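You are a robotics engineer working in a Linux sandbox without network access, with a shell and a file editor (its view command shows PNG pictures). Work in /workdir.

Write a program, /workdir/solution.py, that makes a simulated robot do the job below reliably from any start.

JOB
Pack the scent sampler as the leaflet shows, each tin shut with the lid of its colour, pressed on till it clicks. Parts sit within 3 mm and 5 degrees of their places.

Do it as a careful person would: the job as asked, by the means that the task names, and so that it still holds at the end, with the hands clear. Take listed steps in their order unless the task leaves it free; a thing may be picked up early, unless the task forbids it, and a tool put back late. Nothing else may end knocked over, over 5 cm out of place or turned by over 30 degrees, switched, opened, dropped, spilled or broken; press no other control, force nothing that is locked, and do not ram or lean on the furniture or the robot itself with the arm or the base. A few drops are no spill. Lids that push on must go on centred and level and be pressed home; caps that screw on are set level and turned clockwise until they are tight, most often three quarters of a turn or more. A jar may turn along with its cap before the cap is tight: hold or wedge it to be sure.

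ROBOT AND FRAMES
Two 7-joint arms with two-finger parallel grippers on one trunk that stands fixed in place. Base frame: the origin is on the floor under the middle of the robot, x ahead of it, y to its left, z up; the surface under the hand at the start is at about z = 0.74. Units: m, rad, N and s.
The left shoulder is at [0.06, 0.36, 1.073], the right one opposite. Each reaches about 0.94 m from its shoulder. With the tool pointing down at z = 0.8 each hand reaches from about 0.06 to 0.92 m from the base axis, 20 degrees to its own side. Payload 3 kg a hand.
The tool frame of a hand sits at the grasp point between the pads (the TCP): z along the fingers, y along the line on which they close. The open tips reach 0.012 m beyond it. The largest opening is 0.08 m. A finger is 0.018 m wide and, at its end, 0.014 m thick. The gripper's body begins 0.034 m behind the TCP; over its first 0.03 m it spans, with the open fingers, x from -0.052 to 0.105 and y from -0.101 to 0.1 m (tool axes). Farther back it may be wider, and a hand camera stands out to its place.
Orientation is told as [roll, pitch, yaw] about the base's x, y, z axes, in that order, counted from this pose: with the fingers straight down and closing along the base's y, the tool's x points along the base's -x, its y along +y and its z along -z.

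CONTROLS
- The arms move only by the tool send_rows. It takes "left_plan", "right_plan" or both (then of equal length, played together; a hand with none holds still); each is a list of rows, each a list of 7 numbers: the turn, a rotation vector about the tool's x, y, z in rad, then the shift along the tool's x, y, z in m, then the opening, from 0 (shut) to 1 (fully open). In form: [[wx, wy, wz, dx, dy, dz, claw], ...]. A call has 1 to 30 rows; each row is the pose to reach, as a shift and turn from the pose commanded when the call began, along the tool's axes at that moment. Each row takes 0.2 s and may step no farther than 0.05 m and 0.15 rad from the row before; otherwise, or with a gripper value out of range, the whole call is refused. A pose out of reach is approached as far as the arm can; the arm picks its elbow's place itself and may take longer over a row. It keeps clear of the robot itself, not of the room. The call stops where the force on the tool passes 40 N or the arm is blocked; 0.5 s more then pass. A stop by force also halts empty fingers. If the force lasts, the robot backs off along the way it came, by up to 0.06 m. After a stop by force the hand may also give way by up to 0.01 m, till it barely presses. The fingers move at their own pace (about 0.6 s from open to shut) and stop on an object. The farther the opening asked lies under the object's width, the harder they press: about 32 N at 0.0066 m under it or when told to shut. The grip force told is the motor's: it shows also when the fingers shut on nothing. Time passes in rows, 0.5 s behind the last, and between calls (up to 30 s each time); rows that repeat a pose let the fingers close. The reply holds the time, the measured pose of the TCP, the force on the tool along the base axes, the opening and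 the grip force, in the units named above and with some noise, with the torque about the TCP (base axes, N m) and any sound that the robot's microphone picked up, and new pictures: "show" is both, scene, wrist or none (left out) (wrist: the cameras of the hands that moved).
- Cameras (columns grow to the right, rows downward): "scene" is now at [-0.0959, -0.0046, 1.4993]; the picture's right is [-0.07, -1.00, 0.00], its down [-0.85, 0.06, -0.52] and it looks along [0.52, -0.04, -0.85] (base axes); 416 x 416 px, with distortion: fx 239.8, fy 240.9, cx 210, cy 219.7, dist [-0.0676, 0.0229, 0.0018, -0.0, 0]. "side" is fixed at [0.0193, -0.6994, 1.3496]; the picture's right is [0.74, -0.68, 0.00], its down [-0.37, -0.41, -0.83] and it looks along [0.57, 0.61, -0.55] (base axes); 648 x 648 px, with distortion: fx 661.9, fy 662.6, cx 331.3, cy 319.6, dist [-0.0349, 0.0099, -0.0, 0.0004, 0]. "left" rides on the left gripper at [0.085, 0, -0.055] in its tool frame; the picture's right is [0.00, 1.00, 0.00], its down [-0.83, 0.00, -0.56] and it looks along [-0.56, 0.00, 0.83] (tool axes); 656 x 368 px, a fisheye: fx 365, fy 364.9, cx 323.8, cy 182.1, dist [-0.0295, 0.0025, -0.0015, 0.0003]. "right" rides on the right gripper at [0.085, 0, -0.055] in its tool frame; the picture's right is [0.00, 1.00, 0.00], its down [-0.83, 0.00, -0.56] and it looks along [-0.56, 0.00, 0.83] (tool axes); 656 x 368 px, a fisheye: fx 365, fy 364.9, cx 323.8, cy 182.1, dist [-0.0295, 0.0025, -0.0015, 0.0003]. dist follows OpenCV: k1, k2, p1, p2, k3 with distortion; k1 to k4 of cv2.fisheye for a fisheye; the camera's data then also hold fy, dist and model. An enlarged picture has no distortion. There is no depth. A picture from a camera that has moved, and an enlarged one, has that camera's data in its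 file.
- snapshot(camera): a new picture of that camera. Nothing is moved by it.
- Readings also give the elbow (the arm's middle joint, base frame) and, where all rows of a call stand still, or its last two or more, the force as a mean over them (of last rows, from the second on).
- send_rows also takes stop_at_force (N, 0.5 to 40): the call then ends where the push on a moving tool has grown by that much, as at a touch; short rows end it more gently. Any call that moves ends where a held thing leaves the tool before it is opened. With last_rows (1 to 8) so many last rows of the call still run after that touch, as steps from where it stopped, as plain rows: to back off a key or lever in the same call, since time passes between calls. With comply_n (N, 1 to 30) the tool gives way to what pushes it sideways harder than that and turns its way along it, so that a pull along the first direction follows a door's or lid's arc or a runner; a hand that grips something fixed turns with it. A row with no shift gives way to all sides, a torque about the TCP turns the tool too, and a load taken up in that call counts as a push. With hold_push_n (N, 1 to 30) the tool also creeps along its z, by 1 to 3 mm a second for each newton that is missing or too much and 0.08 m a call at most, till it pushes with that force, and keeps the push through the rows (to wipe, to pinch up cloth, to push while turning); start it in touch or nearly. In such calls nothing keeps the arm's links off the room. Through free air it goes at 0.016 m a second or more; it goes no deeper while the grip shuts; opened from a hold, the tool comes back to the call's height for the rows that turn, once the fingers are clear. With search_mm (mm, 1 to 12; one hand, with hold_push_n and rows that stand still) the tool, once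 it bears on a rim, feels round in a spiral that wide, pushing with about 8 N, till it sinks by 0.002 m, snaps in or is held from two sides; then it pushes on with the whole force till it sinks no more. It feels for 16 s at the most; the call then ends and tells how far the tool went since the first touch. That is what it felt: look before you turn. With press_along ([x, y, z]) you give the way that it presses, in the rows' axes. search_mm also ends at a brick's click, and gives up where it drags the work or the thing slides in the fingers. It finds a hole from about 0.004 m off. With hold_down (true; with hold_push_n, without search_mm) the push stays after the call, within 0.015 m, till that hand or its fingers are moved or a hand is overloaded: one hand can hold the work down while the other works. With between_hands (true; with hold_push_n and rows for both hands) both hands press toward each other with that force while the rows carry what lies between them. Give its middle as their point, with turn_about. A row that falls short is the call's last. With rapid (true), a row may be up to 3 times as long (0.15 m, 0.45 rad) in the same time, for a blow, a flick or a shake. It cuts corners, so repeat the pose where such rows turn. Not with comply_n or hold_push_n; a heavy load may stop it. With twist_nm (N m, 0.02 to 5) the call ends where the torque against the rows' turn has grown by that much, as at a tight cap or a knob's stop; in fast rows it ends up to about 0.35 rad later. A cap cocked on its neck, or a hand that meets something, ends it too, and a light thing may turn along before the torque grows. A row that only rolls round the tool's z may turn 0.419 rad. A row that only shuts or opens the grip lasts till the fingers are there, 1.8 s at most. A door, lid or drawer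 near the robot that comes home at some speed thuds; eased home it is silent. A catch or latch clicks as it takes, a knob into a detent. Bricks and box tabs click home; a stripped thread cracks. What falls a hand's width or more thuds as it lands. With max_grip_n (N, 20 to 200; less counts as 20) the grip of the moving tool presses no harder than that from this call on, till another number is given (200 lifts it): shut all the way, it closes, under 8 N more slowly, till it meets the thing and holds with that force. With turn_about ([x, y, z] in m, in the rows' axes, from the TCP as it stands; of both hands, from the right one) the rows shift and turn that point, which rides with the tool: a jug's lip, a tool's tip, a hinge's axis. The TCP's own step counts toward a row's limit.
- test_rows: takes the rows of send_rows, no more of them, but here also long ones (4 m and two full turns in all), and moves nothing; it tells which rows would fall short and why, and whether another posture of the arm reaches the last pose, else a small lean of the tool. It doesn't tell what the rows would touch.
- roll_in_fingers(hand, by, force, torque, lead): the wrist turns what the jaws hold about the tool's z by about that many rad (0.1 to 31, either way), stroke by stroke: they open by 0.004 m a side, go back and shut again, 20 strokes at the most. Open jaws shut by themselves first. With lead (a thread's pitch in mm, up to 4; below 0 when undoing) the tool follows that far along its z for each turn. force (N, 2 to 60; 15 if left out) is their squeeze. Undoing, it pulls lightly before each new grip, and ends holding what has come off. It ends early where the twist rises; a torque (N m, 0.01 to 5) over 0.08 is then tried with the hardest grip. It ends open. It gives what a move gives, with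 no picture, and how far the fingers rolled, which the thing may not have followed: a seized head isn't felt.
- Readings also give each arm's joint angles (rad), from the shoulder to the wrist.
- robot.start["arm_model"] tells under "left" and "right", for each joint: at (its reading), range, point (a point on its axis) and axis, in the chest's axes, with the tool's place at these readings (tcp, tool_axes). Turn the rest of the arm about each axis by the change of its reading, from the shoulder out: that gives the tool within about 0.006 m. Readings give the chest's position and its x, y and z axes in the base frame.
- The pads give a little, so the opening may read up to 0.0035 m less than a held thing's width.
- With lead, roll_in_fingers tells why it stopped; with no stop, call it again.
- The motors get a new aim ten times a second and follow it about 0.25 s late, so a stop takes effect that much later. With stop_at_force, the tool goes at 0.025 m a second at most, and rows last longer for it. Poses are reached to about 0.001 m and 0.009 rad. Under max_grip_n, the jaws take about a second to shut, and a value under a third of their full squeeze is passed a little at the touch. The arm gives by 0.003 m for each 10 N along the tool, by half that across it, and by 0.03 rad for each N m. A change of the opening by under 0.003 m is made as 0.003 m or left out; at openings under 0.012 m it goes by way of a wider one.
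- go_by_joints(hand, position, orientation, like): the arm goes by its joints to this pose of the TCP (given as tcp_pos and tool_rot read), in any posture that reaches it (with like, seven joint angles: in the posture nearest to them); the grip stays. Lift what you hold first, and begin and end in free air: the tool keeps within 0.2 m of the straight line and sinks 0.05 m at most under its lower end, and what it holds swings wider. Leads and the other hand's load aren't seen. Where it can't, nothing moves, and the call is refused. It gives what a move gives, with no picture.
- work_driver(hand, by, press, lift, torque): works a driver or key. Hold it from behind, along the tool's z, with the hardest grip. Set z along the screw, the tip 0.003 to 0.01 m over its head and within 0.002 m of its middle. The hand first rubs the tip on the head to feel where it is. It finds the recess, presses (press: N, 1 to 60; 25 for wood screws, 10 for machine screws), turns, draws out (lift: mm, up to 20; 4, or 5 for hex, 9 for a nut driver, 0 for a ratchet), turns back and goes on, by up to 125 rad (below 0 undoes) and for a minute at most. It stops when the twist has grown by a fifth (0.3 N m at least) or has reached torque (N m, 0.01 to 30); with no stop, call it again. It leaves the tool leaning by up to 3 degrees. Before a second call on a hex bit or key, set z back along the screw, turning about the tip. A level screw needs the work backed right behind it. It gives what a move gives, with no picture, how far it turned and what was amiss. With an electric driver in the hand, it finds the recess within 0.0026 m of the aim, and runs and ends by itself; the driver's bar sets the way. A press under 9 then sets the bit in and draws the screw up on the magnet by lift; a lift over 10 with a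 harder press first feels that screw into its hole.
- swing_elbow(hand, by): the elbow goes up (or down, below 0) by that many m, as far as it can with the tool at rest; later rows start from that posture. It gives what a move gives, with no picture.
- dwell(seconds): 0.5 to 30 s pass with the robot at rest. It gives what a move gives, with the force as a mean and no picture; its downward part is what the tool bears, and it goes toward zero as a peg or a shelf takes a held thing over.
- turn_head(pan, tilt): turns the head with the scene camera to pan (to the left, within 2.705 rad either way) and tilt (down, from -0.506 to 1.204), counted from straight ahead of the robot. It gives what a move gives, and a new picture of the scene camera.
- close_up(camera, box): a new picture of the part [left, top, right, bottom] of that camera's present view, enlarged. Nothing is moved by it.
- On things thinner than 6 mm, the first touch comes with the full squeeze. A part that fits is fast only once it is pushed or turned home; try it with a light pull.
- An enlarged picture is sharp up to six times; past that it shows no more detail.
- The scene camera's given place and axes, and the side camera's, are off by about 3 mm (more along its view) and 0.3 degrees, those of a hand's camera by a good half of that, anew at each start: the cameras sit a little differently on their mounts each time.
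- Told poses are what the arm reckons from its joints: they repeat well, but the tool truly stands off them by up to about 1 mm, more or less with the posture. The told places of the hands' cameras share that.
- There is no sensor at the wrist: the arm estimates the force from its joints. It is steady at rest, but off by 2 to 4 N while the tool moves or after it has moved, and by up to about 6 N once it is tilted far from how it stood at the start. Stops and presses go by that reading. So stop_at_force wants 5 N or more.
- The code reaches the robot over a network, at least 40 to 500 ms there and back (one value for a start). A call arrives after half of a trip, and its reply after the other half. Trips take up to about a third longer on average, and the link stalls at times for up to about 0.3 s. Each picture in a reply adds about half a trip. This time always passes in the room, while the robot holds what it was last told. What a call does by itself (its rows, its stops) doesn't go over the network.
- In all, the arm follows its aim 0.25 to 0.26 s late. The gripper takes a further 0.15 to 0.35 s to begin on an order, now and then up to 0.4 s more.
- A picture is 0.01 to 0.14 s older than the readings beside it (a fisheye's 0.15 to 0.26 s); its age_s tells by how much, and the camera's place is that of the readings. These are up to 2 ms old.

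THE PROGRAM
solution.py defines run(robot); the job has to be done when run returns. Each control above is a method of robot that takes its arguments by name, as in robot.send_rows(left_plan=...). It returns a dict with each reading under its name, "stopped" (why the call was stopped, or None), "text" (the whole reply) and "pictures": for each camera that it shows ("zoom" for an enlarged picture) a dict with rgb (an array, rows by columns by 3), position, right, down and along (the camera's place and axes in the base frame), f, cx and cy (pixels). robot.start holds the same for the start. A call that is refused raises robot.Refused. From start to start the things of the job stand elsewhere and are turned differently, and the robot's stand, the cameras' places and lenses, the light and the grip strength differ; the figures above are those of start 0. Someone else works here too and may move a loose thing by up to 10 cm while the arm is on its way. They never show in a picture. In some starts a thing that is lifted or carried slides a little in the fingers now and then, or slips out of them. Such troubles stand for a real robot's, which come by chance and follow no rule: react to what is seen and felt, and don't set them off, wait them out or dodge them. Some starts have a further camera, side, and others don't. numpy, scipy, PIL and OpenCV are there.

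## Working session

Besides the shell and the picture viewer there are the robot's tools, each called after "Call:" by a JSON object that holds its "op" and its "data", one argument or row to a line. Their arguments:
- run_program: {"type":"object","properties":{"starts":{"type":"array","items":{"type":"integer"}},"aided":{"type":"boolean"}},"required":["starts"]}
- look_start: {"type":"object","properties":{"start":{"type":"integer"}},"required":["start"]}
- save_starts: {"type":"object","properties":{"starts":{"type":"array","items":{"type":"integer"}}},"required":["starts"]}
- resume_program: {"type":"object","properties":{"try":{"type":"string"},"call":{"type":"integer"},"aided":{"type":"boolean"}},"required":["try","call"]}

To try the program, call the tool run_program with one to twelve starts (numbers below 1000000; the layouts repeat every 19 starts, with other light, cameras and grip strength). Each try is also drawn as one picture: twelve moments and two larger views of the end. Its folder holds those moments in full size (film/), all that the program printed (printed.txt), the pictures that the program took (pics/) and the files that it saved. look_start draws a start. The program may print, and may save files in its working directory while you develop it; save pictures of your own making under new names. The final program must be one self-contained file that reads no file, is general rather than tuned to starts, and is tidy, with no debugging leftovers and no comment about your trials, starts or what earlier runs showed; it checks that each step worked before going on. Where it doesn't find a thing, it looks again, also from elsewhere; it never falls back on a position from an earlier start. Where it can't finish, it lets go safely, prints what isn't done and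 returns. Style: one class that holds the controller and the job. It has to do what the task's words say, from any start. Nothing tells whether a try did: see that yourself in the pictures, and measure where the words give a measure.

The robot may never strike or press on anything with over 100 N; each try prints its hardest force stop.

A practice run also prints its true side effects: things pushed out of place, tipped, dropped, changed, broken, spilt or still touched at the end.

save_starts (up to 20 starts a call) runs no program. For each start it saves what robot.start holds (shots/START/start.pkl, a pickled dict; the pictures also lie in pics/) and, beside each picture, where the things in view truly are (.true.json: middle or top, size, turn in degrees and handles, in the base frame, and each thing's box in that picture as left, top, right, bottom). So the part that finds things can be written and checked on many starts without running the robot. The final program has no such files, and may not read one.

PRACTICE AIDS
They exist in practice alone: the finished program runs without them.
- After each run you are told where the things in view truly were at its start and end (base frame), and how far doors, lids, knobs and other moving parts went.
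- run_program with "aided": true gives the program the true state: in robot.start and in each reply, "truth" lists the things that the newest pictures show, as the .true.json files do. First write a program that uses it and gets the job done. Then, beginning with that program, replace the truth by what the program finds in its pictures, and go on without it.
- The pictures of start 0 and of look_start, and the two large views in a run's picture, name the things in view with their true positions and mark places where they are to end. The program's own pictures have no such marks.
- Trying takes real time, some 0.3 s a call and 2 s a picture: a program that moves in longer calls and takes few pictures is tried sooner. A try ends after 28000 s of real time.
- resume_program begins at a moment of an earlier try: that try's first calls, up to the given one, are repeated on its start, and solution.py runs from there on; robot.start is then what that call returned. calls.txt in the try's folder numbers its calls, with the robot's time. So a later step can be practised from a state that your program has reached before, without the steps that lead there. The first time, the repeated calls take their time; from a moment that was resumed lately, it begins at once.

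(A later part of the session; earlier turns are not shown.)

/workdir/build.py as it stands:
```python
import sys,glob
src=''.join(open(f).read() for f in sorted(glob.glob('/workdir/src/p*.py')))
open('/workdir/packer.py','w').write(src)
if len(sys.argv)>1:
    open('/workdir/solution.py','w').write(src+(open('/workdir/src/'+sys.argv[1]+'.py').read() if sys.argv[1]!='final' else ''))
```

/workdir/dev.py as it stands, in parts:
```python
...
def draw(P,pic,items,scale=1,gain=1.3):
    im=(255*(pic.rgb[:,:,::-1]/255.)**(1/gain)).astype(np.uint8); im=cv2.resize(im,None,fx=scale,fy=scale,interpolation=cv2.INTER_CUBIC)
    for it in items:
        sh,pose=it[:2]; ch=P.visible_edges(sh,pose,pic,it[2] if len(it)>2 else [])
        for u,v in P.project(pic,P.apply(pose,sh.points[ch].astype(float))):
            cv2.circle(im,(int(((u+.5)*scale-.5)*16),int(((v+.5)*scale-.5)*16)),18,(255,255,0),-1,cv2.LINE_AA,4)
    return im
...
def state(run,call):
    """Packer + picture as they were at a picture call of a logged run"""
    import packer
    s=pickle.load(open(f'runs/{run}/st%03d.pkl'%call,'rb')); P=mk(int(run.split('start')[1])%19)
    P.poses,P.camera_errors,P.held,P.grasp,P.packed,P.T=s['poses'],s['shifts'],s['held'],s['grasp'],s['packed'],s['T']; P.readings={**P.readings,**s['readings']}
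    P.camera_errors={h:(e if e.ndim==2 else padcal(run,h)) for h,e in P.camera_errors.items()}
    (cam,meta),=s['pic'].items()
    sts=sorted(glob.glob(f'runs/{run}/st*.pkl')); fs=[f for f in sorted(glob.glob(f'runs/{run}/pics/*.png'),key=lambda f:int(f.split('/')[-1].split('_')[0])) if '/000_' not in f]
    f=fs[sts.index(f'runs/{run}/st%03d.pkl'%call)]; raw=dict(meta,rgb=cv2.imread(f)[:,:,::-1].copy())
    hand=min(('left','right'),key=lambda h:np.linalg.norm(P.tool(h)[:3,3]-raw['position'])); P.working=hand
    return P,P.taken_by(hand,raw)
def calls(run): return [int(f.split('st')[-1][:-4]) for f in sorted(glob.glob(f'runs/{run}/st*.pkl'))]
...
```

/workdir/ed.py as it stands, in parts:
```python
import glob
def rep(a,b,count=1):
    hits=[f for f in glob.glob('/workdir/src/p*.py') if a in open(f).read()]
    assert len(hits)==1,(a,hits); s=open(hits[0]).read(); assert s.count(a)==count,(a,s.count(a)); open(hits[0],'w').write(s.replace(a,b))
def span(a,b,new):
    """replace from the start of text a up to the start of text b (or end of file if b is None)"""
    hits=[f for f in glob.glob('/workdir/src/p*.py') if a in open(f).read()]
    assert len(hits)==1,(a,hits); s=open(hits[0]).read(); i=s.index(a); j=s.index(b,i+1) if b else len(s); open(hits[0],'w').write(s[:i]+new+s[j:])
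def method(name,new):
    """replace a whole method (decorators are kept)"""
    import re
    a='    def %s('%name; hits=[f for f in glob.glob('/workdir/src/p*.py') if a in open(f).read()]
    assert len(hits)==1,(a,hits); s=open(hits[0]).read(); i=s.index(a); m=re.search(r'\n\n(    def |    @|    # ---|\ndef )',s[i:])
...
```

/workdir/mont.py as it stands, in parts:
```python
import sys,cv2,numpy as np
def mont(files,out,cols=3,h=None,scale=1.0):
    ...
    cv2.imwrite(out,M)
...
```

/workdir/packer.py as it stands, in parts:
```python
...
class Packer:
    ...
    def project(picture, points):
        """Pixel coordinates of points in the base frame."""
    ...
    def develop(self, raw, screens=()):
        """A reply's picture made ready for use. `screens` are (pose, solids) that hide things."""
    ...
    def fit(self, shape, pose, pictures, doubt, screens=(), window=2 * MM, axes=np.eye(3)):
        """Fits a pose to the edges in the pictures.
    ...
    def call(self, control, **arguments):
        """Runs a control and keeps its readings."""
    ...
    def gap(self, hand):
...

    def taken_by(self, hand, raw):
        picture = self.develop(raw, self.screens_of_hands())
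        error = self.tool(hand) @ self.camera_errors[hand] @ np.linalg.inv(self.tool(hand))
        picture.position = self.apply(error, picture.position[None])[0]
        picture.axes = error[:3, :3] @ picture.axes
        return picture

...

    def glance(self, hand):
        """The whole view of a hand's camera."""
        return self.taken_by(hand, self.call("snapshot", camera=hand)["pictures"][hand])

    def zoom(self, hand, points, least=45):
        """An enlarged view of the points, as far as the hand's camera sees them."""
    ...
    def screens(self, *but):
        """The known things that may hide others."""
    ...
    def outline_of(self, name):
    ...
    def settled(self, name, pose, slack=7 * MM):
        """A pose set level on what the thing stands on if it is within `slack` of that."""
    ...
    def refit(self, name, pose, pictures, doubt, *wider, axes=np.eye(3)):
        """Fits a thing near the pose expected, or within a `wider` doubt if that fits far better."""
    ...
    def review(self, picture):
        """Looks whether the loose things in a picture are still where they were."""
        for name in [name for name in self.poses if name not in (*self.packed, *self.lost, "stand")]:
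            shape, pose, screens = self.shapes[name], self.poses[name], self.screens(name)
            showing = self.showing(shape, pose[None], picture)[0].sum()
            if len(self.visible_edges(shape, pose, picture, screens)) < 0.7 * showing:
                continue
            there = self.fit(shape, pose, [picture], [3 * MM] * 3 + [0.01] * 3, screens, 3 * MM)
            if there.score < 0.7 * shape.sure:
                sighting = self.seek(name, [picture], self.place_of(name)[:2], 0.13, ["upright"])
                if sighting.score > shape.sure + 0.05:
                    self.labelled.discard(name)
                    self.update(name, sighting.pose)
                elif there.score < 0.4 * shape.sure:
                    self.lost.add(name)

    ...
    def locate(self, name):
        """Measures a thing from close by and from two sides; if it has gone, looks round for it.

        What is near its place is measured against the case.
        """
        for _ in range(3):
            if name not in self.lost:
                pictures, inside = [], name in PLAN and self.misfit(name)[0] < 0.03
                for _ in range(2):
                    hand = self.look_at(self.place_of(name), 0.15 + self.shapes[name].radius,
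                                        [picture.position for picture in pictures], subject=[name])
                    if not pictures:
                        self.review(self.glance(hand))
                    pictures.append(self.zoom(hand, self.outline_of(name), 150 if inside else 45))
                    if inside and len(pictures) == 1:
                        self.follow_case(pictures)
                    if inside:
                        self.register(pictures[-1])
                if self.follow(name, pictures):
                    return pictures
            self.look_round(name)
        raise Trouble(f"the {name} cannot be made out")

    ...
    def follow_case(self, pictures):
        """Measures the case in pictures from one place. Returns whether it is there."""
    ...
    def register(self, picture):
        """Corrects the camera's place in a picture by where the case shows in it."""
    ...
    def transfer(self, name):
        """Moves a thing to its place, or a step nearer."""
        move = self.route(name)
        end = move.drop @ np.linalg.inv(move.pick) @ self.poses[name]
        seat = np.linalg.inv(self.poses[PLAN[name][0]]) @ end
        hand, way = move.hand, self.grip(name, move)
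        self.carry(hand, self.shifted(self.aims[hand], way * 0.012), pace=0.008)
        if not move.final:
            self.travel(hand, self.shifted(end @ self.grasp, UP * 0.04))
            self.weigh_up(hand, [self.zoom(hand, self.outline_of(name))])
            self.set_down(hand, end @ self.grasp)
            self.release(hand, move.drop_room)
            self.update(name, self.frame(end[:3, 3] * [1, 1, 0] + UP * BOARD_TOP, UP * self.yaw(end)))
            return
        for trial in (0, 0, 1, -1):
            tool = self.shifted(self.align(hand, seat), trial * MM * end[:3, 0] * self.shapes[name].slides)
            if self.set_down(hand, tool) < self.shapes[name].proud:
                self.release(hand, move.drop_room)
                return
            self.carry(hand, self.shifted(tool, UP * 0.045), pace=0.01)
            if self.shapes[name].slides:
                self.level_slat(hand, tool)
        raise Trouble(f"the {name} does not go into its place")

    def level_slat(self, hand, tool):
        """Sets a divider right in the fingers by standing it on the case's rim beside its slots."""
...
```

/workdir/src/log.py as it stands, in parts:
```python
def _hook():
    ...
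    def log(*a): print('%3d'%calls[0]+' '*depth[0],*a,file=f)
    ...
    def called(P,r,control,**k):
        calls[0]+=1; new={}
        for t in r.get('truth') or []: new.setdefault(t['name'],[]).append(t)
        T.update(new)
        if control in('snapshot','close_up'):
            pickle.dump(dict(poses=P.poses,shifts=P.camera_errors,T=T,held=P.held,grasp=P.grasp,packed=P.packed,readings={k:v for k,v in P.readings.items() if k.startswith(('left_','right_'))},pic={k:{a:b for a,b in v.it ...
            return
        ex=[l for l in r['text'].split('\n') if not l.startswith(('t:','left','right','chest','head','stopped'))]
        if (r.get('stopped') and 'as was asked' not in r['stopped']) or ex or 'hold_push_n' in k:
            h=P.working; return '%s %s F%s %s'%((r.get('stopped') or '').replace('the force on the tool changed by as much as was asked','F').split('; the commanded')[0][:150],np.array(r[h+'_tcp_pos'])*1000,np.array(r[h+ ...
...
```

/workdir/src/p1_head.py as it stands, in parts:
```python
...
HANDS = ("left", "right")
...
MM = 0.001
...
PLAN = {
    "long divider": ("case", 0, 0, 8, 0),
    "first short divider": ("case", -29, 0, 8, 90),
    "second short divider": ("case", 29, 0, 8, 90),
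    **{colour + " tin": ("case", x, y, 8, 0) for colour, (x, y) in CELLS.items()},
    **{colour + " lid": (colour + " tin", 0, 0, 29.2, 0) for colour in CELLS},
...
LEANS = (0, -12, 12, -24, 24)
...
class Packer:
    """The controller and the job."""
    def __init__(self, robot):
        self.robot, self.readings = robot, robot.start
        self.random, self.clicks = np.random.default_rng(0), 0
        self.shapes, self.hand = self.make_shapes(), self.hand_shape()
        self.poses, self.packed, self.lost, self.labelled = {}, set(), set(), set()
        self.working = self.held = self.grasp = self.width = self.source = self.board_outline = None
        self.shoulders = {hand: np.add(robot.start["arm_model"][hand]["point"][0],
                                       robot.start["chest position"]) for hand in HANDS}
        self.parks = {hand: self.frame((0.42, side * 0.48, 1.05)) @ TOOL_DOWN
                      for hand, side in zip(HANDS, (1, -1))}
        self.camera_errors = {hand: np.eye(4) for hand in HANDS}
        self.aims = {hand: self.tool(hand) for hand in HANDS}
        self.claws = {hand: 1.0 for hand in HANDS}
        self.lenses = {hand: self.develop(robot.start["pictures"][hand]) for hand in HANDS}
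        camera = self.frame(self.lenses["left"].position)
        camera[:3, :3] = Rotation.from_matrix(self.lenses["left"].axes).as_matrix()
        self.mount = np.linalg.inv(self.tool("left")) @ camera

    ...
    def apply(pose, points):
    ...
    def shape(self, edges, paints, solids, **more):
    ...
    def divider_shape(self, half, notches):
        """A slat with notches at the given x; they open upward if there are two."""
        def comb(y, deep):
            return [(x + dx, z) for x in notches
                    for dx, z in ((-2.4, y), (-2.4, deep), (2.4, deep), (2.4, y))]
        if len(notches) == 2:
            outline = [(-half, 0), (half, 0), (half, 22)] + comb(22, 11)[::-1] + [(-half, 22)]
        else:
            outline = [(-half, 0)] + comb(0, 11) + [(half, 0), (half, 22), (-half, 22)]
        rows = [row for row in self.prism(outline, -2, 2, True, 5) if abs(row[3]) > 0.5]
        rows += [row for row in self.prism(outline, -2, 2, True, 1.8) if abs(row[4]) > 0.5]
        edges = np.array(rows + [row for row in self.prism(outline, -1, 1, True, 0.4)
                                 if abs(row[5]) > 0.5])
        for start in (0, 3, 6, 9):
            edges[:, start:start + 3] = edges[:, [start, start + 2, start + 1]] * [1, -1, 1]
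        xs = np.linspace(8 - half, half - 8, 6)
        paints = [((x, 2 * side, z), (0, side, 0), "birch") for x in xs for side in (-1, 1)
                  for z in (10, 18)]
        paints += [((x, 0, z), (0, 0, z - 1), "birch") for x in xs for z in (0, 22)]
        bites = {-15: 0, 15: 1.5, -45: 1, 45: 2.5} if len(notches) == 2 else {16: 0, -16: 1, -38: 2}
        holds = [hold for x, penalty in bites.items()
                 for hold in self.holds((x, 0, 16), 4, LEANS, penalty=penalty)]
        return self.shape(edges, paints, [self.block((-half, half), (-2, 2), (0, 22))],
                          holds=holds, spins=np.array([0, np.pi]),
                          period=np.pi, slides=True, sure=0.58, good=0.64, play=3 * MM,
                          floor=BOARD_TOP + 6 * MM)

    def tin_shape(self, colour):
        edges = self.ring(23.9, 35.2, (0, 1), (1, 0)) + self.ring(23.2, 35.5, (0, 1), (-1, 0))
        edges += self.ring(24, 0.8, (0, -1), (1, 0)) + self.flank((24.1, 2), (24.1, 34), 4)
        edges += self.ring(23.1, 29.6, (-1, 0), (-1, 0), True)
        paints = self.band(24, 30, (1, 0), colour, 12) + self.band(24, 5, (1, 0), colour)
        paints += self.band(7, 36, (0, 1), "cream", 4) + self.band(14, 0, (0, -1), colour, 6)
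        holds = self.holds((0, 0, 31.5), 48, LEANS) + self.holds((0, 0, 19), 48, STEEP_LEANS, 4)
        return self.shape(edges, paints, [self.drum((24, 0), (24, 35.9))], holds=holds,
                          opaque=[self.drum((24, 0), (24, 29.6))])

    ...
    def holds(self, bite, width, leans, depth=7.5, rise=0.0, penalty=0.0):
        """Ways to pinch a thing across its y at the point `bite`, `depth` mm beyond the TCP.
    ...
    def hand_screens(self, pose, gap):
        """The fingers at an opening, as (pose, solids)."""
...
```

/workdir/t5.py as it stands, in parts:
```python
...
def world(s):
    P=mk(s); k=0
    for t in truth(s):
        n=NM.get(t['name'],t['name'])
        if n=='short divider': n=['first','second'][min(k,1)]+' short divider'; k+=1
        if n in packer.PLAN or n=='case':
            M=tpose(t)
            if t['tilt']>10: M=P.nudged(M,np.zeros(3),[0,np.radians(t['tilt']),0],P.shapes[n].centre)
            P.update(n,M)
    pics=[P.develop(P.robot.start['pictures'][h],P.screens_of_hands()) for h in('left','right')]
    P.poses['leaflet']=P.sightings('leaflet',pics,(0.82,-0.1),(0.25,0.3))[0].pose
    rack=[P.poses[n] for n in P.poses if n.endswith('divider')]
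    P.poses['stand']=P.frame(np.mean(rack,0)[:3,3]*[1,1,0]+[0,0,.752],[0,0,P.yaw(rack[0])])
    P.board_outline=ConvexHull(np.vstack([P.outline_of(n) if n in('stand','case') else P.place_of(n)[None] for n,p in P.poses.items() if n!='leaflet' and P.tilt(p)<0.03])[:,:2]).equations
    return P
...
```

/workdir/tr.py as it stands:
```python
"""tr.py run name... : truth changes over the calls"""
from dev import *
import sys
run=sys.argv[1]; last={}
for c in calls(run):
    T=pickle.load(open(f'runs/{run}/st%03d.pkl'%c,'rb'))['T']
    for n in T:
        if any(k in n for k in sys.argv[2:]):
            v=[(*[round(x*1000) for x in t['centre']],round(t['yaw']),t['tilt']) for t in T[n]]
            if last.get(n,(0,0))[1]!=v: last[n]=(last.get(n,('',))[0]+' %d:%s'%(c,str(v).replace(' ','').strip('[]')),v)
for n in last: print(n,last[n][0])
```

```bash
cd /workdir && python sm.py '017_start2[13]'; sed -n 22,48p runs/017_start25/log.txt | cut -c1-190 | sed 's/ divider//; s/refit //'; echo; sed -n 22,42p runs/017_start24/log.txt | cut -c1-190 | sed 's/ divider//; s/refit //'; sed -n 22,30p runs/017_start21/log.txt | cut -c1-190
```

```text
017_start21 | 11 lod let_go@22 0 | 48 fid -0 | 76 sed -0 | 104 put stage -0 -0 | 152 ort 0 NOT[3.1 0. 0. ] -0 | 201 grt -0 | 228 pit 0 | 264 pul 1 snap | 302 orl 1 snap | 342 grl 1 snap | 381 pil 1 snap | 419 map -0 | 445 snb 0 | 471 coc -0 let_go@497 work t 1103 cpu 120
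017_start23 | 11 lod 0 | 38 fid 0 | 63 sed -0 | 88 put 0 | 116 ort -0 | 142 grt -0 | 174 pit stage 0 -0 | 221 pul 1 snap | 259 orl 1 snap | 297 grl 1 snap | 337 pil let_go@347 1 snap | 384 map -0 | 410 snb -0 | 437 coc -0 let_go@465 work t 976 cpu 110
 11 install long
 17  long e0.84 p0.98 n326 [ 641.6 -461.   770.1] y89.7 t0.0 |err [-1.4  1.   1.1] y-0 t0
 17  route right final=True cost 2.6 pick [ 641.8 -416.   781.5] lean 0 yaw -90 drop [ 752.6 -131.5  783.5] lean 0 yaw -89 room 4.5 11.5
 19  long e0.94 p0.96 n125 [ 641.5 -460.   768.9] y89.7 t0.0 |err [-1.5  2.  -0.1] y-0 t0
 21  grip gap 3.1
 23  call stopped in row 5 (right hand): the held thing left the tool [ 639.9 -359.8  813.1] F[ 1.5 -2.1  1. ] []
 23  let_go 
 24  look_round long
 30   seek orange lid s0.23 [547.1 -99.1 757.2] y1.7 t0.0 |err [ 6.1 -6.1  0.2] y6 t0
 30   seek long s0.84 [ 639.8 -454.3  769. ] y90.1 t0.0 |err [-1.2  1.7  0. ] y0 t0
 37  long e0.85 p0.98 n325 [ 639.9 -455.4  769.9] y90.0 t0.0 |err [-1.1  0.6  0.9] y0 t0
 37  route right final=True cost 1.0 pick [ 639.9 -470.4  781.5] lean 0 yaw 90 drop [ 753.2 -191.5  783.5] lean 0 yaw 91 room 2.5 11.5
 41  long e0.92 p0.97 n149 [ 640.1 -455.   769. ] y90.0 t0.0 |err [-0.9  1.   0. ] y0 t0
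 43  grip gap 3.1
 48  long e0.86 p0.74 n76 [ 754.4 -177.   840.3] y89.9 t0.0 |err [-0.6  1.  -0.7] y-0 t0
 48  case e0.71 p0.71 n346 [ 744.5 -174.9  766.5] y-89.8 t0.0 |err [-1.5  2.1 -0.5] y-1 t0
 50  set_down short by -0.2 off [ 0.3 -0.1] turn [-0.  -0.1 -0.3]
 55  case e0.75 p0.98 n221 [ 745.4 -175.2  766.9] y-89.7 t0.2 |err [-0.6  1.8 -0.1] y0 t0
 55  case e0.74 p0.98 n221 [ 745.4 -175.2  766.9] y-89.8 t0.0 |err [-0.6  1.8 -0.1] y0 t0
 58  case e0.76 p0.98 n256 [ 744.  -177.2  766.3] y-89.7 t0.0 |err [-2.  -0.2 -0.7] y0 t0
 58  long e0.88 p0.96 n208 [ 753.7 -174.9  770.3] y89.9 t0.0 |err [-0.3  1.1 -0.7] y-0 t0
 58  is_in_place True [0.3 0.  6.2]
 58 install first short
 65  first short e0.73 p0.95 n191 [ 597.4 -460.8  763.5] y89.3 t0.1 |err [-0.6  1.2 -5.5] y-1 t0
 65  let_go 
 73  first short e0.71 p0.96 n175 [ 597.3 -461.1  763.4] y89.2 t0.0 |err [-0.7  0.9 -5.6] y-1 t0
 73  let_go 

 11 install long
 17  long e0.82 p0.98 n358 [ 493.1 -361.9  769. ] y90.1 t0.0 |err [ 0.1  0.1 -0. ] y0 t0
 17  route right final=True cost 2.7 pick [ 493.  -316.9  781.5] lean 0 yaw -90 drop [ 571.5 -137.4  783.5] lean 0 yaw 90 room 11.2 11.5
 21  long e0.94 p0.96 n127 [ 494.8 -362.   768.9] y90.1 t0.0 |err [ 1.8  0.  -0.1] y0 t0
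 23  grip gap 3.2
 29  long e0.79 p0.67 n70 [570.9 -97.1 852.3] y-89.4 t0.0 |err [-0.1 -4.1  8.3] y-0 t2
 29  case e0.69 p0.57 n392 [564.7 -93.7 766.7] y-89.8 t0.0 |err [-0.3 -1.7 -0.3] y0 t0
 31  set_down short by 10.6 off [-0.4  0.3] turn [0.2 0.  0.2]
 32  level_slat right
 38   !! level_slat Trouble('the long slipped out')
 38  let_go 
 39  look_round long
 44   seek second short s0.52 [721.8 -86.3 769. ] y91.1 t0.0 |err [265.8 275.7   0. ] y1 t0
 44   seek purple lid s0.21 [434.8 168.4 757.2] y-1.7 t0.0 |err [ 1.8 -4.6  0.2] y88 t0
 44   seek green lid s0.36 [436.7 328.9 757.2] y-0.4 t0.0 |err [38.7 78.9  0.2] y-123 t0
 44   seek pink lid s0.18 [464.3  43.2 757.2] y0.0 t0.0 |err [ 31.3 -44.8   0.2] y90 t0
 44   seek long s0.61 [570.8 -85.7 771.7] y90.3 t90.0 |err [-0.2 -0.7 -1.3] y0 t90
 48  case e0.77 p0.98 n220 [564.2 -90.9 767.5] y-89.7 t0.0 |err [-0.8  0.1  0.5] y0 t0
 48  case e0.78 p0.98 n220 [564.2 -90.8 767.4] y-89.7 t0.0 |err [-0.8  0.2  0.4] y0 t0
 51  case e0.73 p0.81 n206 [565.3 -93.  766.2] y-89.7 t0.0 |err [ 0.3 -2.  -0.8] y0 t0
 51  long e0.82 p0.99 n334 [570.5 -85.6 773.1] y90.0 t90.0 |err [-0.5 -0.6  0.1] y0 t90
 11 install long divider
 17  refit long divider e0.81 p0.93 n322 [ 593.  -360.3  769.4] y90.0 t0.0 |err [-0.   1.7  0.4] y-0 t0
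 17  route right final=True cost 2.8 pick [ 593.  -315.3  781.5] lean 0 yaw -90 drop [ 671.3 -136.7  783.5] lean 0 yaw 90 room 4.5 11.5
 21  refit long divider e0.91 p0.96 n127 [ 591.6 -359.8  769. ] y90.0 t0.0 |err [-1.4  2.2  0. ] y-0 t0
 22  let_go 
 26  seek cover s0.62 [ 699.5 -317.2  787.5] y90.8 t0.0 |err [ 1.5 -0.2  0.5] y-0 t0
 30  refit long divider e0.81 p0.94 n321 [ 593.1 -360.9  769.3] y90.0 t0.0 |err [0.1 1.1 0.3] y-0 t0
 30  route right final=True cost 0.5 pick [ 593.1 -375.9  781.5] lean 0 yaw 90 drop [ 671.3 -106.7  783.5] lean 0 yaw 90 room 4.5 11.5
 32  refit long divider e0.92 p0.97 n114 [ 593.1 -360.4  769.1] y90.0 t0.0 |err [0.1 1.6 0.1] y-0 t0
```

```bash
cd /workdir && python tr.py 017_start21 cover | cut -c1-200; python tr.py 017_start23 "pink lid" | cut -c1-200; cat > t17.py <<'EOF'
from dev import *
import sys
ims=[]
for a in sys.argv[2:]:
    run,c=a.split(':'); P,pic=state(run,int(c))
    ims.append(draw(P,pic,[(P.shapes[n],P.poses[n],P.screens(n)) for n in P.poses if n not in('stand',)]))
mont(ims,'v/a.png',len(ims),scale=float(sys.argv[1]))
EOF
python t17.py 0.7 017_start24:29 017_start24:44 017_start25:30
```

```text
case cover  1:(708,-372,787,-90,0) 21:(698,-317,787,-89,0) 486:(673,-92,866,-90,0) 493:(674,-91,795,-90,0)
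pink lid  1:(583,138,757,-90,0) 347:(642,163,757,-91,0) 361:(621,-92,864,-93,0) 362:(621,-92,863,-93,0) 368:(621,-91,796,-93,0) 380:(620,-91,794,-93,0)
```

View /workdir/v/a.png

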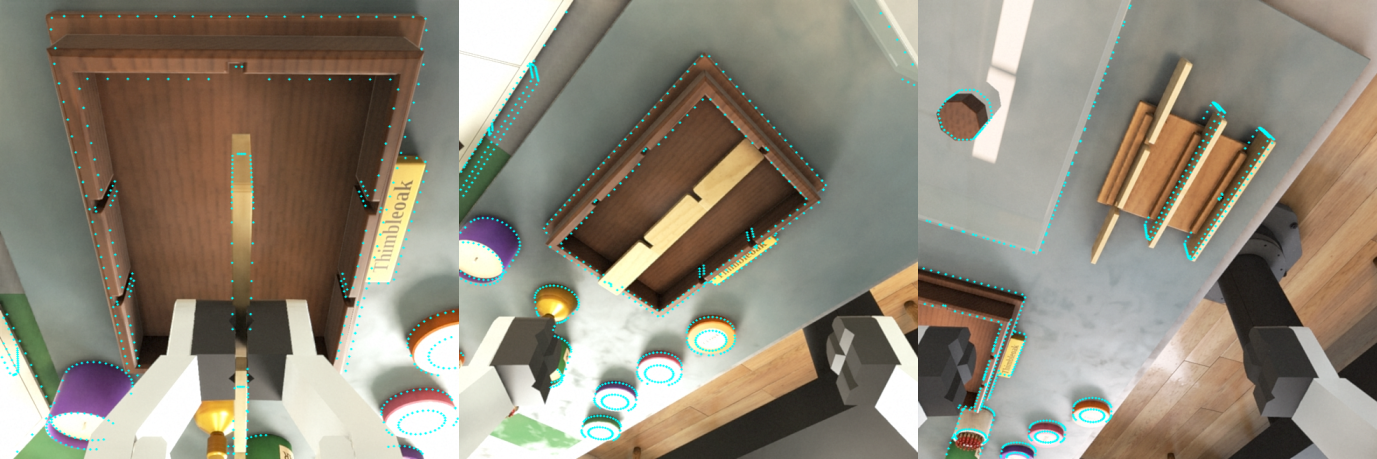

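```bash
cd /workdir && cat > e6.py <<'EOF'
from ed import *
span('    def taken_by(self','    def glance(self','''    def taken_by(self, camera, raw):
        """A picture with its camera's place corrected, and with the hands as they stand."""
        picture = self.develop(raw, self.screens_of_hands(camera))
        if camera in HANDS:
            tool = self.tool(camera)
            self.displace(picture, tool @ self.camera_errors[camera] @ np.linalg.inv(tool))
        return picture

    def displace(self, picture, change):
        picture.position = self.apply(change, picture.position[None])[0]
        picture.axes = change[:3, :3] @ picture.axes

    def screens_of_hands(self, camera):
        screens = [(self.tool(hand), self.hand.body) for hand in HANDS if hand != camera]
        for hand in HANDS:
            screens += self.hand_screens(self.tool(hand), self.gap(hand))
        return screens

''')
method('zoom','''    def zoom(self, camera, points, least=45):
        """An enlarged view of the points, as far as a camera sees them."""
        lens = self.lenses[camera]
        if camera in HANDS:
            place = self.tool(camera) @ self.mount
            lens.position, lens.axes = place[:3, 3], place[:3, :3]
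        spots = np.clip(self.project(lens, np.asarray(points, float)), 0, lens.size)
        half = int(np.clip(np.ptp(spots, axis=0).max() / 2 + lens.f / 30, least, lens.size[1] // 2))
        middle = np.clip((spots.min(0) + spots.max(0)) / 2, half, lens.size - half).astype(int)
        box = [*(middle - half).tolist(), *(middle + half).tolist()]
        reply = self.call("close_up", camera=camera, box=box)
        return self.taken_by(camera, reply["pictures"]["zoom"])
''')
rep('''self.lenses = {hand: self.develop(robot.start["pictures"][hand]) for hand in HANDS}''','''self.lenses = {camera: self.develop(robot.start["pictures"][camera])
                       for camera in (*HANDS, "scene")}''')
method('register','''    def register(self, picture, reach=2 * MM):
        """Corrects the camera's place in a picture, by about `reach`, from where the case shows.

        Returns whether the case showed well enough for that.
        """
        known = self.poses["case"]
        sighting = self.refit("case", known, [picture], [reach, reach, MM, 0.002, 0.002, 0.004],
                              np.array([2 * reach, 2 * reach, MM, 0.002, 0.002, 0.004]))
        good = sighting.score > 0.4 and sighting.count > 60
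        if good:
            self.displace(picture, known @ np.linalg.inv(sighting.pose))
        return good

    def reconcile(self, name, pictures):
        """Shifts pictures, no farther than an arm's place may be off, to agree on a thing."""
        pose = self.settled(name, self.poses[name])
        doubt = [4 * MM, 4 * MM, 0.3 * MM, 0.002, 0.002, 0.02]
        places = np.array([self.refit(name, pose, [picture], doubt).pose[:3, 3] for picture in pictures])
        for picture, step in zip(pictures, places.mean(0) - places):
            picture.position = picture.position + step / max(1, np.linalg.norm(step) / (1.4 * MM))
''')
rep('''                    if inside and len(pictures) == 1:
                        self.follow_case(pictures)
                    if inside:
                        self.register(pictures[-1])
''','''                if not (inside and self.follow_case(pictures[:1])
                        and all([self.register(picture) for picture in pictures])):
                    self.reconcile(name, pictures)
''')
rep('''            there = self.fit(shape, pose, [picture], [3 * MM] * 3 + [0.01] * 3, screens, 3 * MM)
            if there.score < 0.7 * shape.sure:''','''            there = self.fit(shape, pose, [picture], [3 * MM] * 3 + [0.01] * 3, screens, 3 * MM)
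            there.score = there.edges * min(1, 0.6 + there.paint)
            if there.score < 0.7 * shape.sure:''')
method('level_slat','')
rep('''            if self.shapes[name].slides:
                self.level_slat(hand, tool)
''','')
rep('self.holds((x, 0, 16), 4, LEANS, penalty=penalty)','self.holds((x, 0, 14.5), 4, LEANS, penalty=penalty)')
rep('self.holds((0, 0, 31.5), 48, LEANS)','self.holds((0, 0, 30), 48, LEANS)')
EOF
python e6.py && sed -i 's/P.screens_of_hands()/P.screens_of_hands(h)/' t5.py && cat > src/head.py <<'EOF'
exec(open('/workdir/src/log.py').read())
_w=Packer.weigh_up
def _weigh(P,hand,pictures):
    P.zoom('scene',np.vstack([P.outline_of('case'),P.outline_of(P.held)]),30); return _w(P,hand,pictures)
Packer.weigh_up=_weigh
for k in list(PLAN)[4:]:
    pass
_i=Packer.install
def _inst(P,n):
    if n in('long divider','first short divider','purple tin','purple lid'): _i(P,n)
Packer.install=_inst
EOF
python - <<'EOF'
s=open('/workdir/build.py').read()
s=s.replace("open('/workdir/src/'+sys.argv[1]+'.py').read()","open('/workdir/src/'+sys.argv[1]+'.py').read().replace(\"exec(open('/workdir/src/log.py').read())\",open('/workdir/src/log.py').read())")
open('/workdir/build.py','w').write(s)
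s=open('/workdir/dev.py').read()
s=s.replace("""P.working=hand
    return P,P.taken_by(hand,raw)""","""P.working=s.get('working') or hand
    return P,P.taken_by('scene' if raw['position'][2]>1.35 else hand,raw)""")
open('/workdir/dev.py','w').write(s)
s=open('/workdir/src/log.py').read()
s=s.replace("held=P.held,","held=P.held,working=P.working,")
open('/workdir/src/log.py','w').write(s)
EOF
python build.py head && python -c "import solution"; rm -f log.txt
```

```text
Traceback (most recent call last):
  File "<string>", line 1, in <module>
    import solution
  File "/workdir/solution.py", line 1730, in <module>
    _log,_wrap,_T=_hook()
                  ~~~~~^^
  File "/workdir/solution.py", line 1714, in _hook
    for n in('install','look_round','survey','calibrate','press','centre_tin','level_slat','let_go','find_case_again',): wrap(n,first)
                                                                                                                         ~~~~^^^^^^^^^
  File "/workdir/solution.py", line 1687, in wrap
    old=getattr(Packer,name)
AttributeError: type object 'Packer' has no attribute 'level_slat'
```

Call:
{"op": "run_program", "data": {
  "starts": [27,28,29],
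  "aided": true
}}

```text
start 27: the program crashed; ended at 0 s after 0 calls; force stops 0; side effects: none; picture: runs/018_start27/film.png
truly, at the start (base frame, m): sampler case middle [0.565, -0.092, 0.767], turned -90.0 degrees; long divider middle [0.493, -0.362, 0.769], turned -90.0 degrees; short divider middle [0.413, -0.362, 0.769], turned -90.0 degrees; short divider middle [0.453, -0.362, 0.769], turned -90.0 degrees; pink tin middle [0.538, 0.253, 0.77], turned -90.0 degrees; green tin middle [0.538, 0.168, 0.77], turned -90.0 degrees; orange tin middle [0.677, 0.259, 0.77], turned -69.0 degrees; purple tin middle [0.656, 0.146, 0.77], turned 104.0 degrees; match pot middle [0.559, 0.096, 0.772], turned 8.0 degrees; snuffer bell middle [0.628, 0.078, 0.772], turned -90.0 degrees; case cover middle [0.67, -0.443, 0.785], turned 15.0 degrees; pink lid middle [0.433, 0.088, 0.757], turned -90.0 degrees; green lid middle [0.435, 0.271, 0.757], turned 77.0 degrees; orange lid middle [0.419, 0.008, 0.757], turned -30.0 degrees; purple lid middle [0.433, 0.173, 0.757], turned -90.0 degrees; sampler board middle [0.533, -0.092, 0.746], turned -90.0 degrees
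truly, at the end (base frame, m): sampler case middle [0.565, -0.092, 0.767], turned -90.0 degrees; long divider middle [0.493, -0.362, 0.769], turned -90.0 degrees; short divider middle [0.413, -0.362, 0.769], turned -90.0 degrees; short divider middle [0.453, -0.362, 0.769], turned -90.0 degrees; pink tin middle [0.538, 0.253, 0.77], turned -90.0 degrees; green tin middle [0.538, 0.168, 0.77], turned -90.0 degrees; orange tin middle [0.677, 0.259, 0.77], turned -69.0 degrees; purple tin middle [0.656, 0.146, 0.77], turned 104.0 degrees; match pot middle [0.559, 0.096, 0.772], turned 8.0 degrees; snuffer bell middle [0.628, 0.078, 0.772], turned -90.0 degrees; case cover middle [0.67, -0.443, 0.785], turned 15.0 degrees; pink lid middle [0.433, 0.088, 0.757], turned -90.0 degrees; green lid middle [0.435, 0.271, 0.757], turned 77.0 degrees; orange lid middle [0.419, 0.008, 0.757], turned -30.0 degrees; purple lid middle [0.433, 0.173, 0.757], turned -90.0 degrees; sampler board middle [0.533, -0.092, 0.746], turned -90.0 degrees
Traceback (most recent call last):
  File "solution.py", line 1730, in <module>
    _log,_wrap,_T=_hook()
                  ~~~~~^^
  File "solution.py", line 1714, in _hook
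    for n in('install','look_round','survey','calibrate','press','centre_tin','level_slat','let_go','find_case_again',): wrap(n,first)
                                                                                                                         ~~~~^^^^^^^^^
  File "solution.py", line 1687, in wrap
    old=getattr(Packer,name)
AttributeError: type object 'Packer' has no attribute 'level_slat'

start 28: the program crashed; ended at 0 s after 0 calls; force stops 0; side effects: none; picture: runs/018_start28/film.png
truly, at the start (base frame, m): sampler case middle [0.688, -0.2, 0.767], turned -74.0 degrees; long divider middle [0.593, -0.462, 0.769], turned -90.0 degrees; short divider middle [0.513, -0.462, 0.769], turned -90.0 degrees; short divider middle [0.553, -0.462, 0.769], turned -90.0 degrees; pink tin middle [0.638, 0.153, 0.77], turned -90.0 degrees; green tin middle [0.649, 0.066, 0.77], turned -36.0 degrees; orange tin middle [0.728, 0.153, 0.77], turned -90.0 degrees; purple tin middle [0.728, 0.068, 0.77], turned -90.0 degrees; match pot middle [0.795, 0.082, 0.772], turned -81.0 degrees; snuffer bell middle [0.778, -0.023, 0.772], turned 89.0 degrees; case cover middle [0.711, -0.523, 0.787], turned 82.0 degrees; pink lid middle [0.637, -0.034, 0.757], turned -75.0 degrees; green lid middle [0.527, 0.127, 0.757], turned 35.0 degrees; orange lid middle [0.533, -0.097, 0.757], turned -90.0 degrees; purple lid middle [0.545, 0.001, 0.757], turned 133.0 degrees; sampler board middle [0.633, -0.192, 0.746], turned -90.0 degrees
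truly, at the end (base frame, m): sampler case middle [0.688, -0.2, 0.767], turned -74.0 degrees; long divider middle [0.593, -0.462, 0.769], turned -90.0 degrees; short divider middle [0.513, -0.462, 0.769], turned -90.0 degrees; short divider middle [0.553, -0.462, 0.769], turned -90.0 degrees; pink tin middle [0.638, 0.153, 0.77], turned -90.0 degrees; green tin middle [0.649, 0.066, 0.77], turned -36.0 degrees; orange tin middle [0.728, 0.153, 0.77], turned -90.0 degrees; purple tin middle [0.728, 0.068, 0.77], turned -90.0 degrees; match pot middle [0.795, 0.082, 0.772], turned -81.0 degrees; snuffer bell middle [0.778, -0.023, 0.772], turned 89.0 degrees; case cover middle [0.711, -0.523, 0.787], turned 82.0 degrees; pink lid middle [0.637, -0.034, 0.757], turned -75.0 degrees; green lid middle [0.527, 0.127, 0.757], turned 35.0 degrees; orange lid middle [0.533, -0.097, 0.757], turned -90.0 degrees; purple lid middle [0.545, 0.001, 0.757], turned 133.0 degrees; sampler board middle [0.633, -0.192, 0.746], turned -90.0 degrees
Traceback (most recent call last):
  File "solution.py", line 1730, in <module>
    _log,_wrap,_T=_hook()
                  ~~~~~^^
  File "solution.py", line 1714, in _hook
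    for n in('install','look_round','survey','calibrate','press','centre_tin','level_slat','let_go','find_case_again',): wrap(n,first)
                                                                                                                         ~~~~^^^^^^^^^
  File "solution.py", line 1687, in wrap
    old=getattr(Packer,name)
AttributeError: type object 'Packer' has no attribute 'level_slat'

start 29: the program crashed; ended at 0 s after 0 calls; force stops 0; side effects: none; picture: runs/018_start29/film.png
truly, at the start (base frame, m): sampler case middle [0.715, -0.192, 0.767], turned -90.0 degrees; long divider middle [0.643, -0.462, 0.769], turned -90.0 degrees; short divider middle [0.563, -0.462, 0.769], turned -90.0 degrees; short divider middle [0.603, -0.462, 0.769], turned -90.0 degrees; pink tin middle [0.656, 0.153, 0.77], turned 62.0 degrees; green tin middle [0.704, 0.067, 0.77], turned 167.0 degrees; orange tin middle [0.787, 0.15, 0.77], turned 86.0 degrees; purple tin middle [0.844, 0.068, 0.77], turned 107.0 degrees; match pot middle [0.688, -0.022, 0.772], turned -90.0 degrees; snuffer bell middle [0.83, -0.05, 0.772], turned -158.0 degrees; case cover middle [0.817, -0.511, 0.787], turned -161.0 degrees; pink lid middle [0.583, -0.012, 0.757], turned -90.0 degrees; green lid middle [0.539, 0.164, 0.757], turned -87.0 degrees; orange lid middle [0.542, -0.093, 0.757], turned -159.0 degrees; purple lid middle [0.583, 0.073, 0.757], turned -90.0 degrees; divider stand middle [0.603, -0.462, 0.758], turned -90.0 degrees
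truly, at the end (base frame, m): sampler case middle [0.715, -0.192, 0.767], turned -90.0 degrees; long divider middle [0.643, -0.462, 0.769], turned -90.0 degrees; short divider middle [0.563, -0.462, 0.769], turned -90.0 degrees; short divider middle [0.603, -0.462, 0.769], turned -90.0 degrees; pink tin middle [0.656, 0.153, 0.77], turned 62.0 degrees; green tin middle [0.704, 0.067, 0.77], turned 167.0 degrees; orange tin middle [0.787, 0.15, 0.77], turned 86.0 degrees; purple tin middle [0.844, 0.068, 0.77], turned 107.0 degrees; match pot middle [0.688, -0.022, 0.772], turned -90.0 degrees; snuffer bell middle [0.83, -0.05, 0.772], turned -158.0 degrees; case cover middle [0.817, -0.511, 0.787], turned -161.0 degrees; pink lid middle [0.583, -0.012, 0.757], turned -90.0 degrees; green lid middle [0.539, 0.164, 0.757], turned -87.0 degrees; orange lid middle [0.542, -0.093, 0.757], turned -159.0 degrees; purple lid middle [0.583, 0.073, 0.757], turned -90.0 degrees; divider stand middle [0.603, -0.462, 0.758], turned -90.0 degrees
Traceback (most recent call last):
  File "solution.py", line 1730, in <module>
    _log,_wrap,_T=_hook()
                  ~~~~~^^
  File "solution.py", line 1714, in _hook
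    for n in('install','look_round','survey','calibrate','press','centre_tin','level_slat','let_go','find_case_again',): wrap(n,first)
                                                                                                                         ~~~~^^^^^^^^^
  File "solution.py", line 1687, in wrap
    old=getattr(Packer,name)
AttributeError: type object 'Packer' has no attribute 'level_slat'
```

```bash
cd /workdir && sed -i "s/'centre_tin','level_slat'/'centre_tin'/" src/log.py && python build.py head && python -c "import solution; print('ok')"; rm -f log.txt; which pyflakes pylint ruff flake8 2>/dev/null; python -c "import pyflakes" 2>&1 | tail -1
```

```text
ok
ModuleNotFoundError: No module named 'pyflakes'
```

Call:
{"op": "run_program", "data": {
  "starts": [27,28,29],
  "aided": true
}}

```text
start 27: the program ran to its end; ended at 324 s after 170 calls; force stops 0; side effects: none; picture: runs/019_start27/film.png
truly, at the start (base frame, m): sampler case middle [0.565, -0.092, 0.767], turned -90.0 degrees; long divider middle [0.493, -0.362, 0.769], turned -90.0 degrees; short divider middle [0.413, -0.362, 0.769], turned -90.0 degrees; short divider middle [0.453, -0.362, 0.769], turned -90.0 degrees; pink tin middle [0.538, 0.253, 0.77], turned -90.0 degrees; green tin middle [0.538, 0.168, 0.77], turned -90.0 degrees; orange tin middle [0.677, 0.259, 0.77], turned -69.0 degrees; purple tin middle [0.656, 0.146, 0.77], turned 104.0 degrees; match pot middle [0.559, 0.096, 0.772], turned 8.0 degrees; snuffer bell middle [0.628, 0.078, 0.772], turned -90.0 degrees; case cover middle [0.67, -0.443, 0.785], turned 15.0 degrees; pink lid middle [0.433, 0.088, 0.757], turned -90.0 degrees; green lid middle [0.435, 0.271, 0.757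], turned 77.0 degrees; orange lid middle [0.419, 0.008, 0.757], turned -30.0 degrees; purple lid middle [0.433, 0.173, 0.757], turned -90.0 degrees; sampler board middle [0.533, -0.092, 0.746], turned -90.0 degrees
truly, at the end (base frame, m): sampler case middle [0.565, -0.092, 0.767], turned -90.0 degrees; long divider middle [0.573, -0.092, 0.771], turned -90.0 degrees; short divider middle [0.41, -0.362, 0.769], turned -90.0 degrees; short divider middle [0.573, -0.063, 0.771], turned 0.0 degrees; pink tin middle [0.538, 0.253, 0.77], turned -90.0 degrees; green tin middle [0.538, 0.168, 0.77], turned -90.0 degrees; orange tin middle [0.677, 0.259, 0.77], turned -69.0 degrees; purple tin middle [0.603, -0.034, 0.778], turned -94.0 degrees; match pot middle [0.559, 0.096, 0.772], turned 8.0 degrees; snuffer bell middle [0.628, 0.078, 0.772], turned -90.0 degrees; case cover middle [0.67, -0.443, 0.785], turned 15.0 degrees; pink lid middle [0.433, 0.088, 0.757], turned -90.0 degrees; green lid middle [0.435, 0.271, 0.757], turned 77.0 degrees; orange lid middle [0.419, 0.008, 0.757], turned -30.0 degrees; purple lid middle [0.603, -0.034, 0.794], turned -89.0 degrees; divider stand middle [0.451, -0.362, 0.758], turned -90.0 degrees
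Trying again: the long divider is no longer there
Trying again: the long divider is no longer there
Trying again: the long divider is no longer there

start 28: the program ran to its end; ended at 273 s after 144 calls; force stops 0; side effects: none; picture: runs/019_start28/film.png
truly, at the start (base frame, m): sampler case middle [0.688, -0.2, 0.767], turned -74.0 degrees; long divider middle [0.593, -0.462, 0.769], turned -90.0 degrees; short divider middle [0.513, -0.462, 0.769], turned -90.0 degrees; short divider middle [0.553, -0.462, 0.769], turned -90.0 degrees; pink tin middle [0.638, 0.153, 0.77], turned -90.0 degrees; green tin middle [0.649, 0.066, 0.77], turned -36.0 degrees; orange tin middle [0.728, 0.153, 0.77], turned -90.0 degrees; purple tin middle [0.728, 0.068, 0.77], turned -90.0 degrees; match pot middle [0.795, 0.082, 0.772], turned -81.0 degrees; snuffer bell middle [0.778, -0.023, 0.772], turned 89.0 degrees; case cover middle [0.711, -0.523, 0.787], turned 82.0 degrees; pink lid middle [0.637, -0.034, 0.757], turned -75.0 degrees; green lid middle [0.527, 0.127, 0.757], turned 35.0 degrees; orange lid middle [0.533, -0.097, 0.757], turned -90.0 degrees; purple lid middle [0.545, 0.001, 0.757], turned 133.0 degrees; sampler board middle [0.633, -0.192, 0.746], turned -90.0 degrees
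truly, at the end (base frame, m): sampler case middle [0.688, -0.2, 0.767], turned -74.0 degrees; long divider middle [0.696, -0.197, 0.771], turned -74.0 degrees; short divider middle [0.688, -0.169, 0.771], turned 16.0 degrees; short divider middle [0.553, -0.462, 0.769], turned -90.0 degrees; pink tin middle [0.638, 0.153, 0.77], turned -90.0 degrees; green tin middle [0.649, 0.066, 0.77], turned -36.0 degrees; orange tin middle [0.728, 0.153, 0.77], turned -90.0 degrees; purple tin middle [0.707, -0.134, 0.778], turned -74.0 degrees; match pot middle [0.795, 0.082, 0.772], turned -81.0 degrees; snuffer bell middle [0.778, -0.023, 0.772], turned 89.0 degrees; case cover middle [0.711, -0.523, 0.787], turned 82.0 degrees; pink lid middle [0.637, -0.034, 0.757], turned -75.0 degrees; green lid middle [0.527, 0.127, 0.757], turned 35.0 degrees; orange lid middle [0.533, -0.097, 0.757], turned -90.0 degrees; purple lid middle [0.707, -0.134, 0.794], turned 133.0 degrees; divider stand middle [0.553, -0.462, 0.758], turned -90.0 degrees

start 29: the program ran to its end; ended at 343 s after 162 calls; force stops 0; side effects: none; picture: runs/019_start29/film.png
truly, at the start (base frame, m): sampler case middle [0.715, -0.192, 0.767], turned -90.0 degrees; long divider middle [0.643, -0.462, 0.769], turned -90.0 degrees; short divider middle [0.563, -0.462, 0.769], turned -90.0 degrees; short divider middle [0.603, -0.462, 0.769], turned -90.0 degrees; pink tin middle [0.656, 0.153, 0.77], turned 62.0 degrees; green tin middle [0.704, 0.067, 0.77], turned 167.0 degrees; orange tin middle [0.787, 0.15, 0.77], turned 86.0 degrees; purple tin middle [0.844, 0.068, 0.77], turned 107.0 degrees; match pot middle [0.688, -0.022, 0.772], turned -90.0 degrees;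 snuffer bell middle [0.83, -0.05, 0.772], turned -158.0 degrees; case cover middle [0.817, -0.511, 0.787], turned -161.0 degrees; pink lid middle [0.583, -0.012, 0.757], turned -90.0 degrees; green lid middle [0.539, 0.164, 0.757], turned -87.0 degrees; orange lid middle [0.542, -0.093, 0.757], turned -159.0 degrees; purple lid middle [0.583, 0.073, 0.757], turned -90.0 degrees; divider stand middle [0.603, -0.462, 0.758], turned -90.0 degrees
truly, at the end (base frame, m): sampler case middle [0.715, -0.192, 0.767], turned -90.0 degrees; long divider middle [0.724, -0.192, 0.771], turned -90.0 degrees; short divider middle [0.563, -0.462, 0.769], turned -90.0 degrees; short divider middle [0.724, -0.163, 0.771], turned 0.0 degrees; pink tin middle [0.656, 0.153, 0.77], turned 62.0 degrees; green tin middle [0.704, 0.067, 0.77], turned 167.0 degrees; orange tin middle [0.787, 0.15, 0.77], turned 86.0 degrees; purple tin middle [0.752, -0.133, 0.778], turned -88.0 degrees; match pot middle [0.688, -0.022, 0.772], turned -90.0 degrees; snuffer bell middle [0.83, -0.05, 0.772], turned -158.0 degrees; case cover middle [0.817, -0.511, 0.787], turned -161.0 degrees; pink lid middle [0.583, -0.012, 0.757], turned -90.0 degrees; green lid middle [0.539, 0.164, 0.757], turned -87.0 degrees; orange lid middle [0.542, -0.093, 0.757], turned -159.0 degrees; purple lid middle [0.752, -0.133, 0.794], turned -89.0 degrees; divider stand middle [0.603, -0.462, 0.758], turned -90.0 degrees
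```

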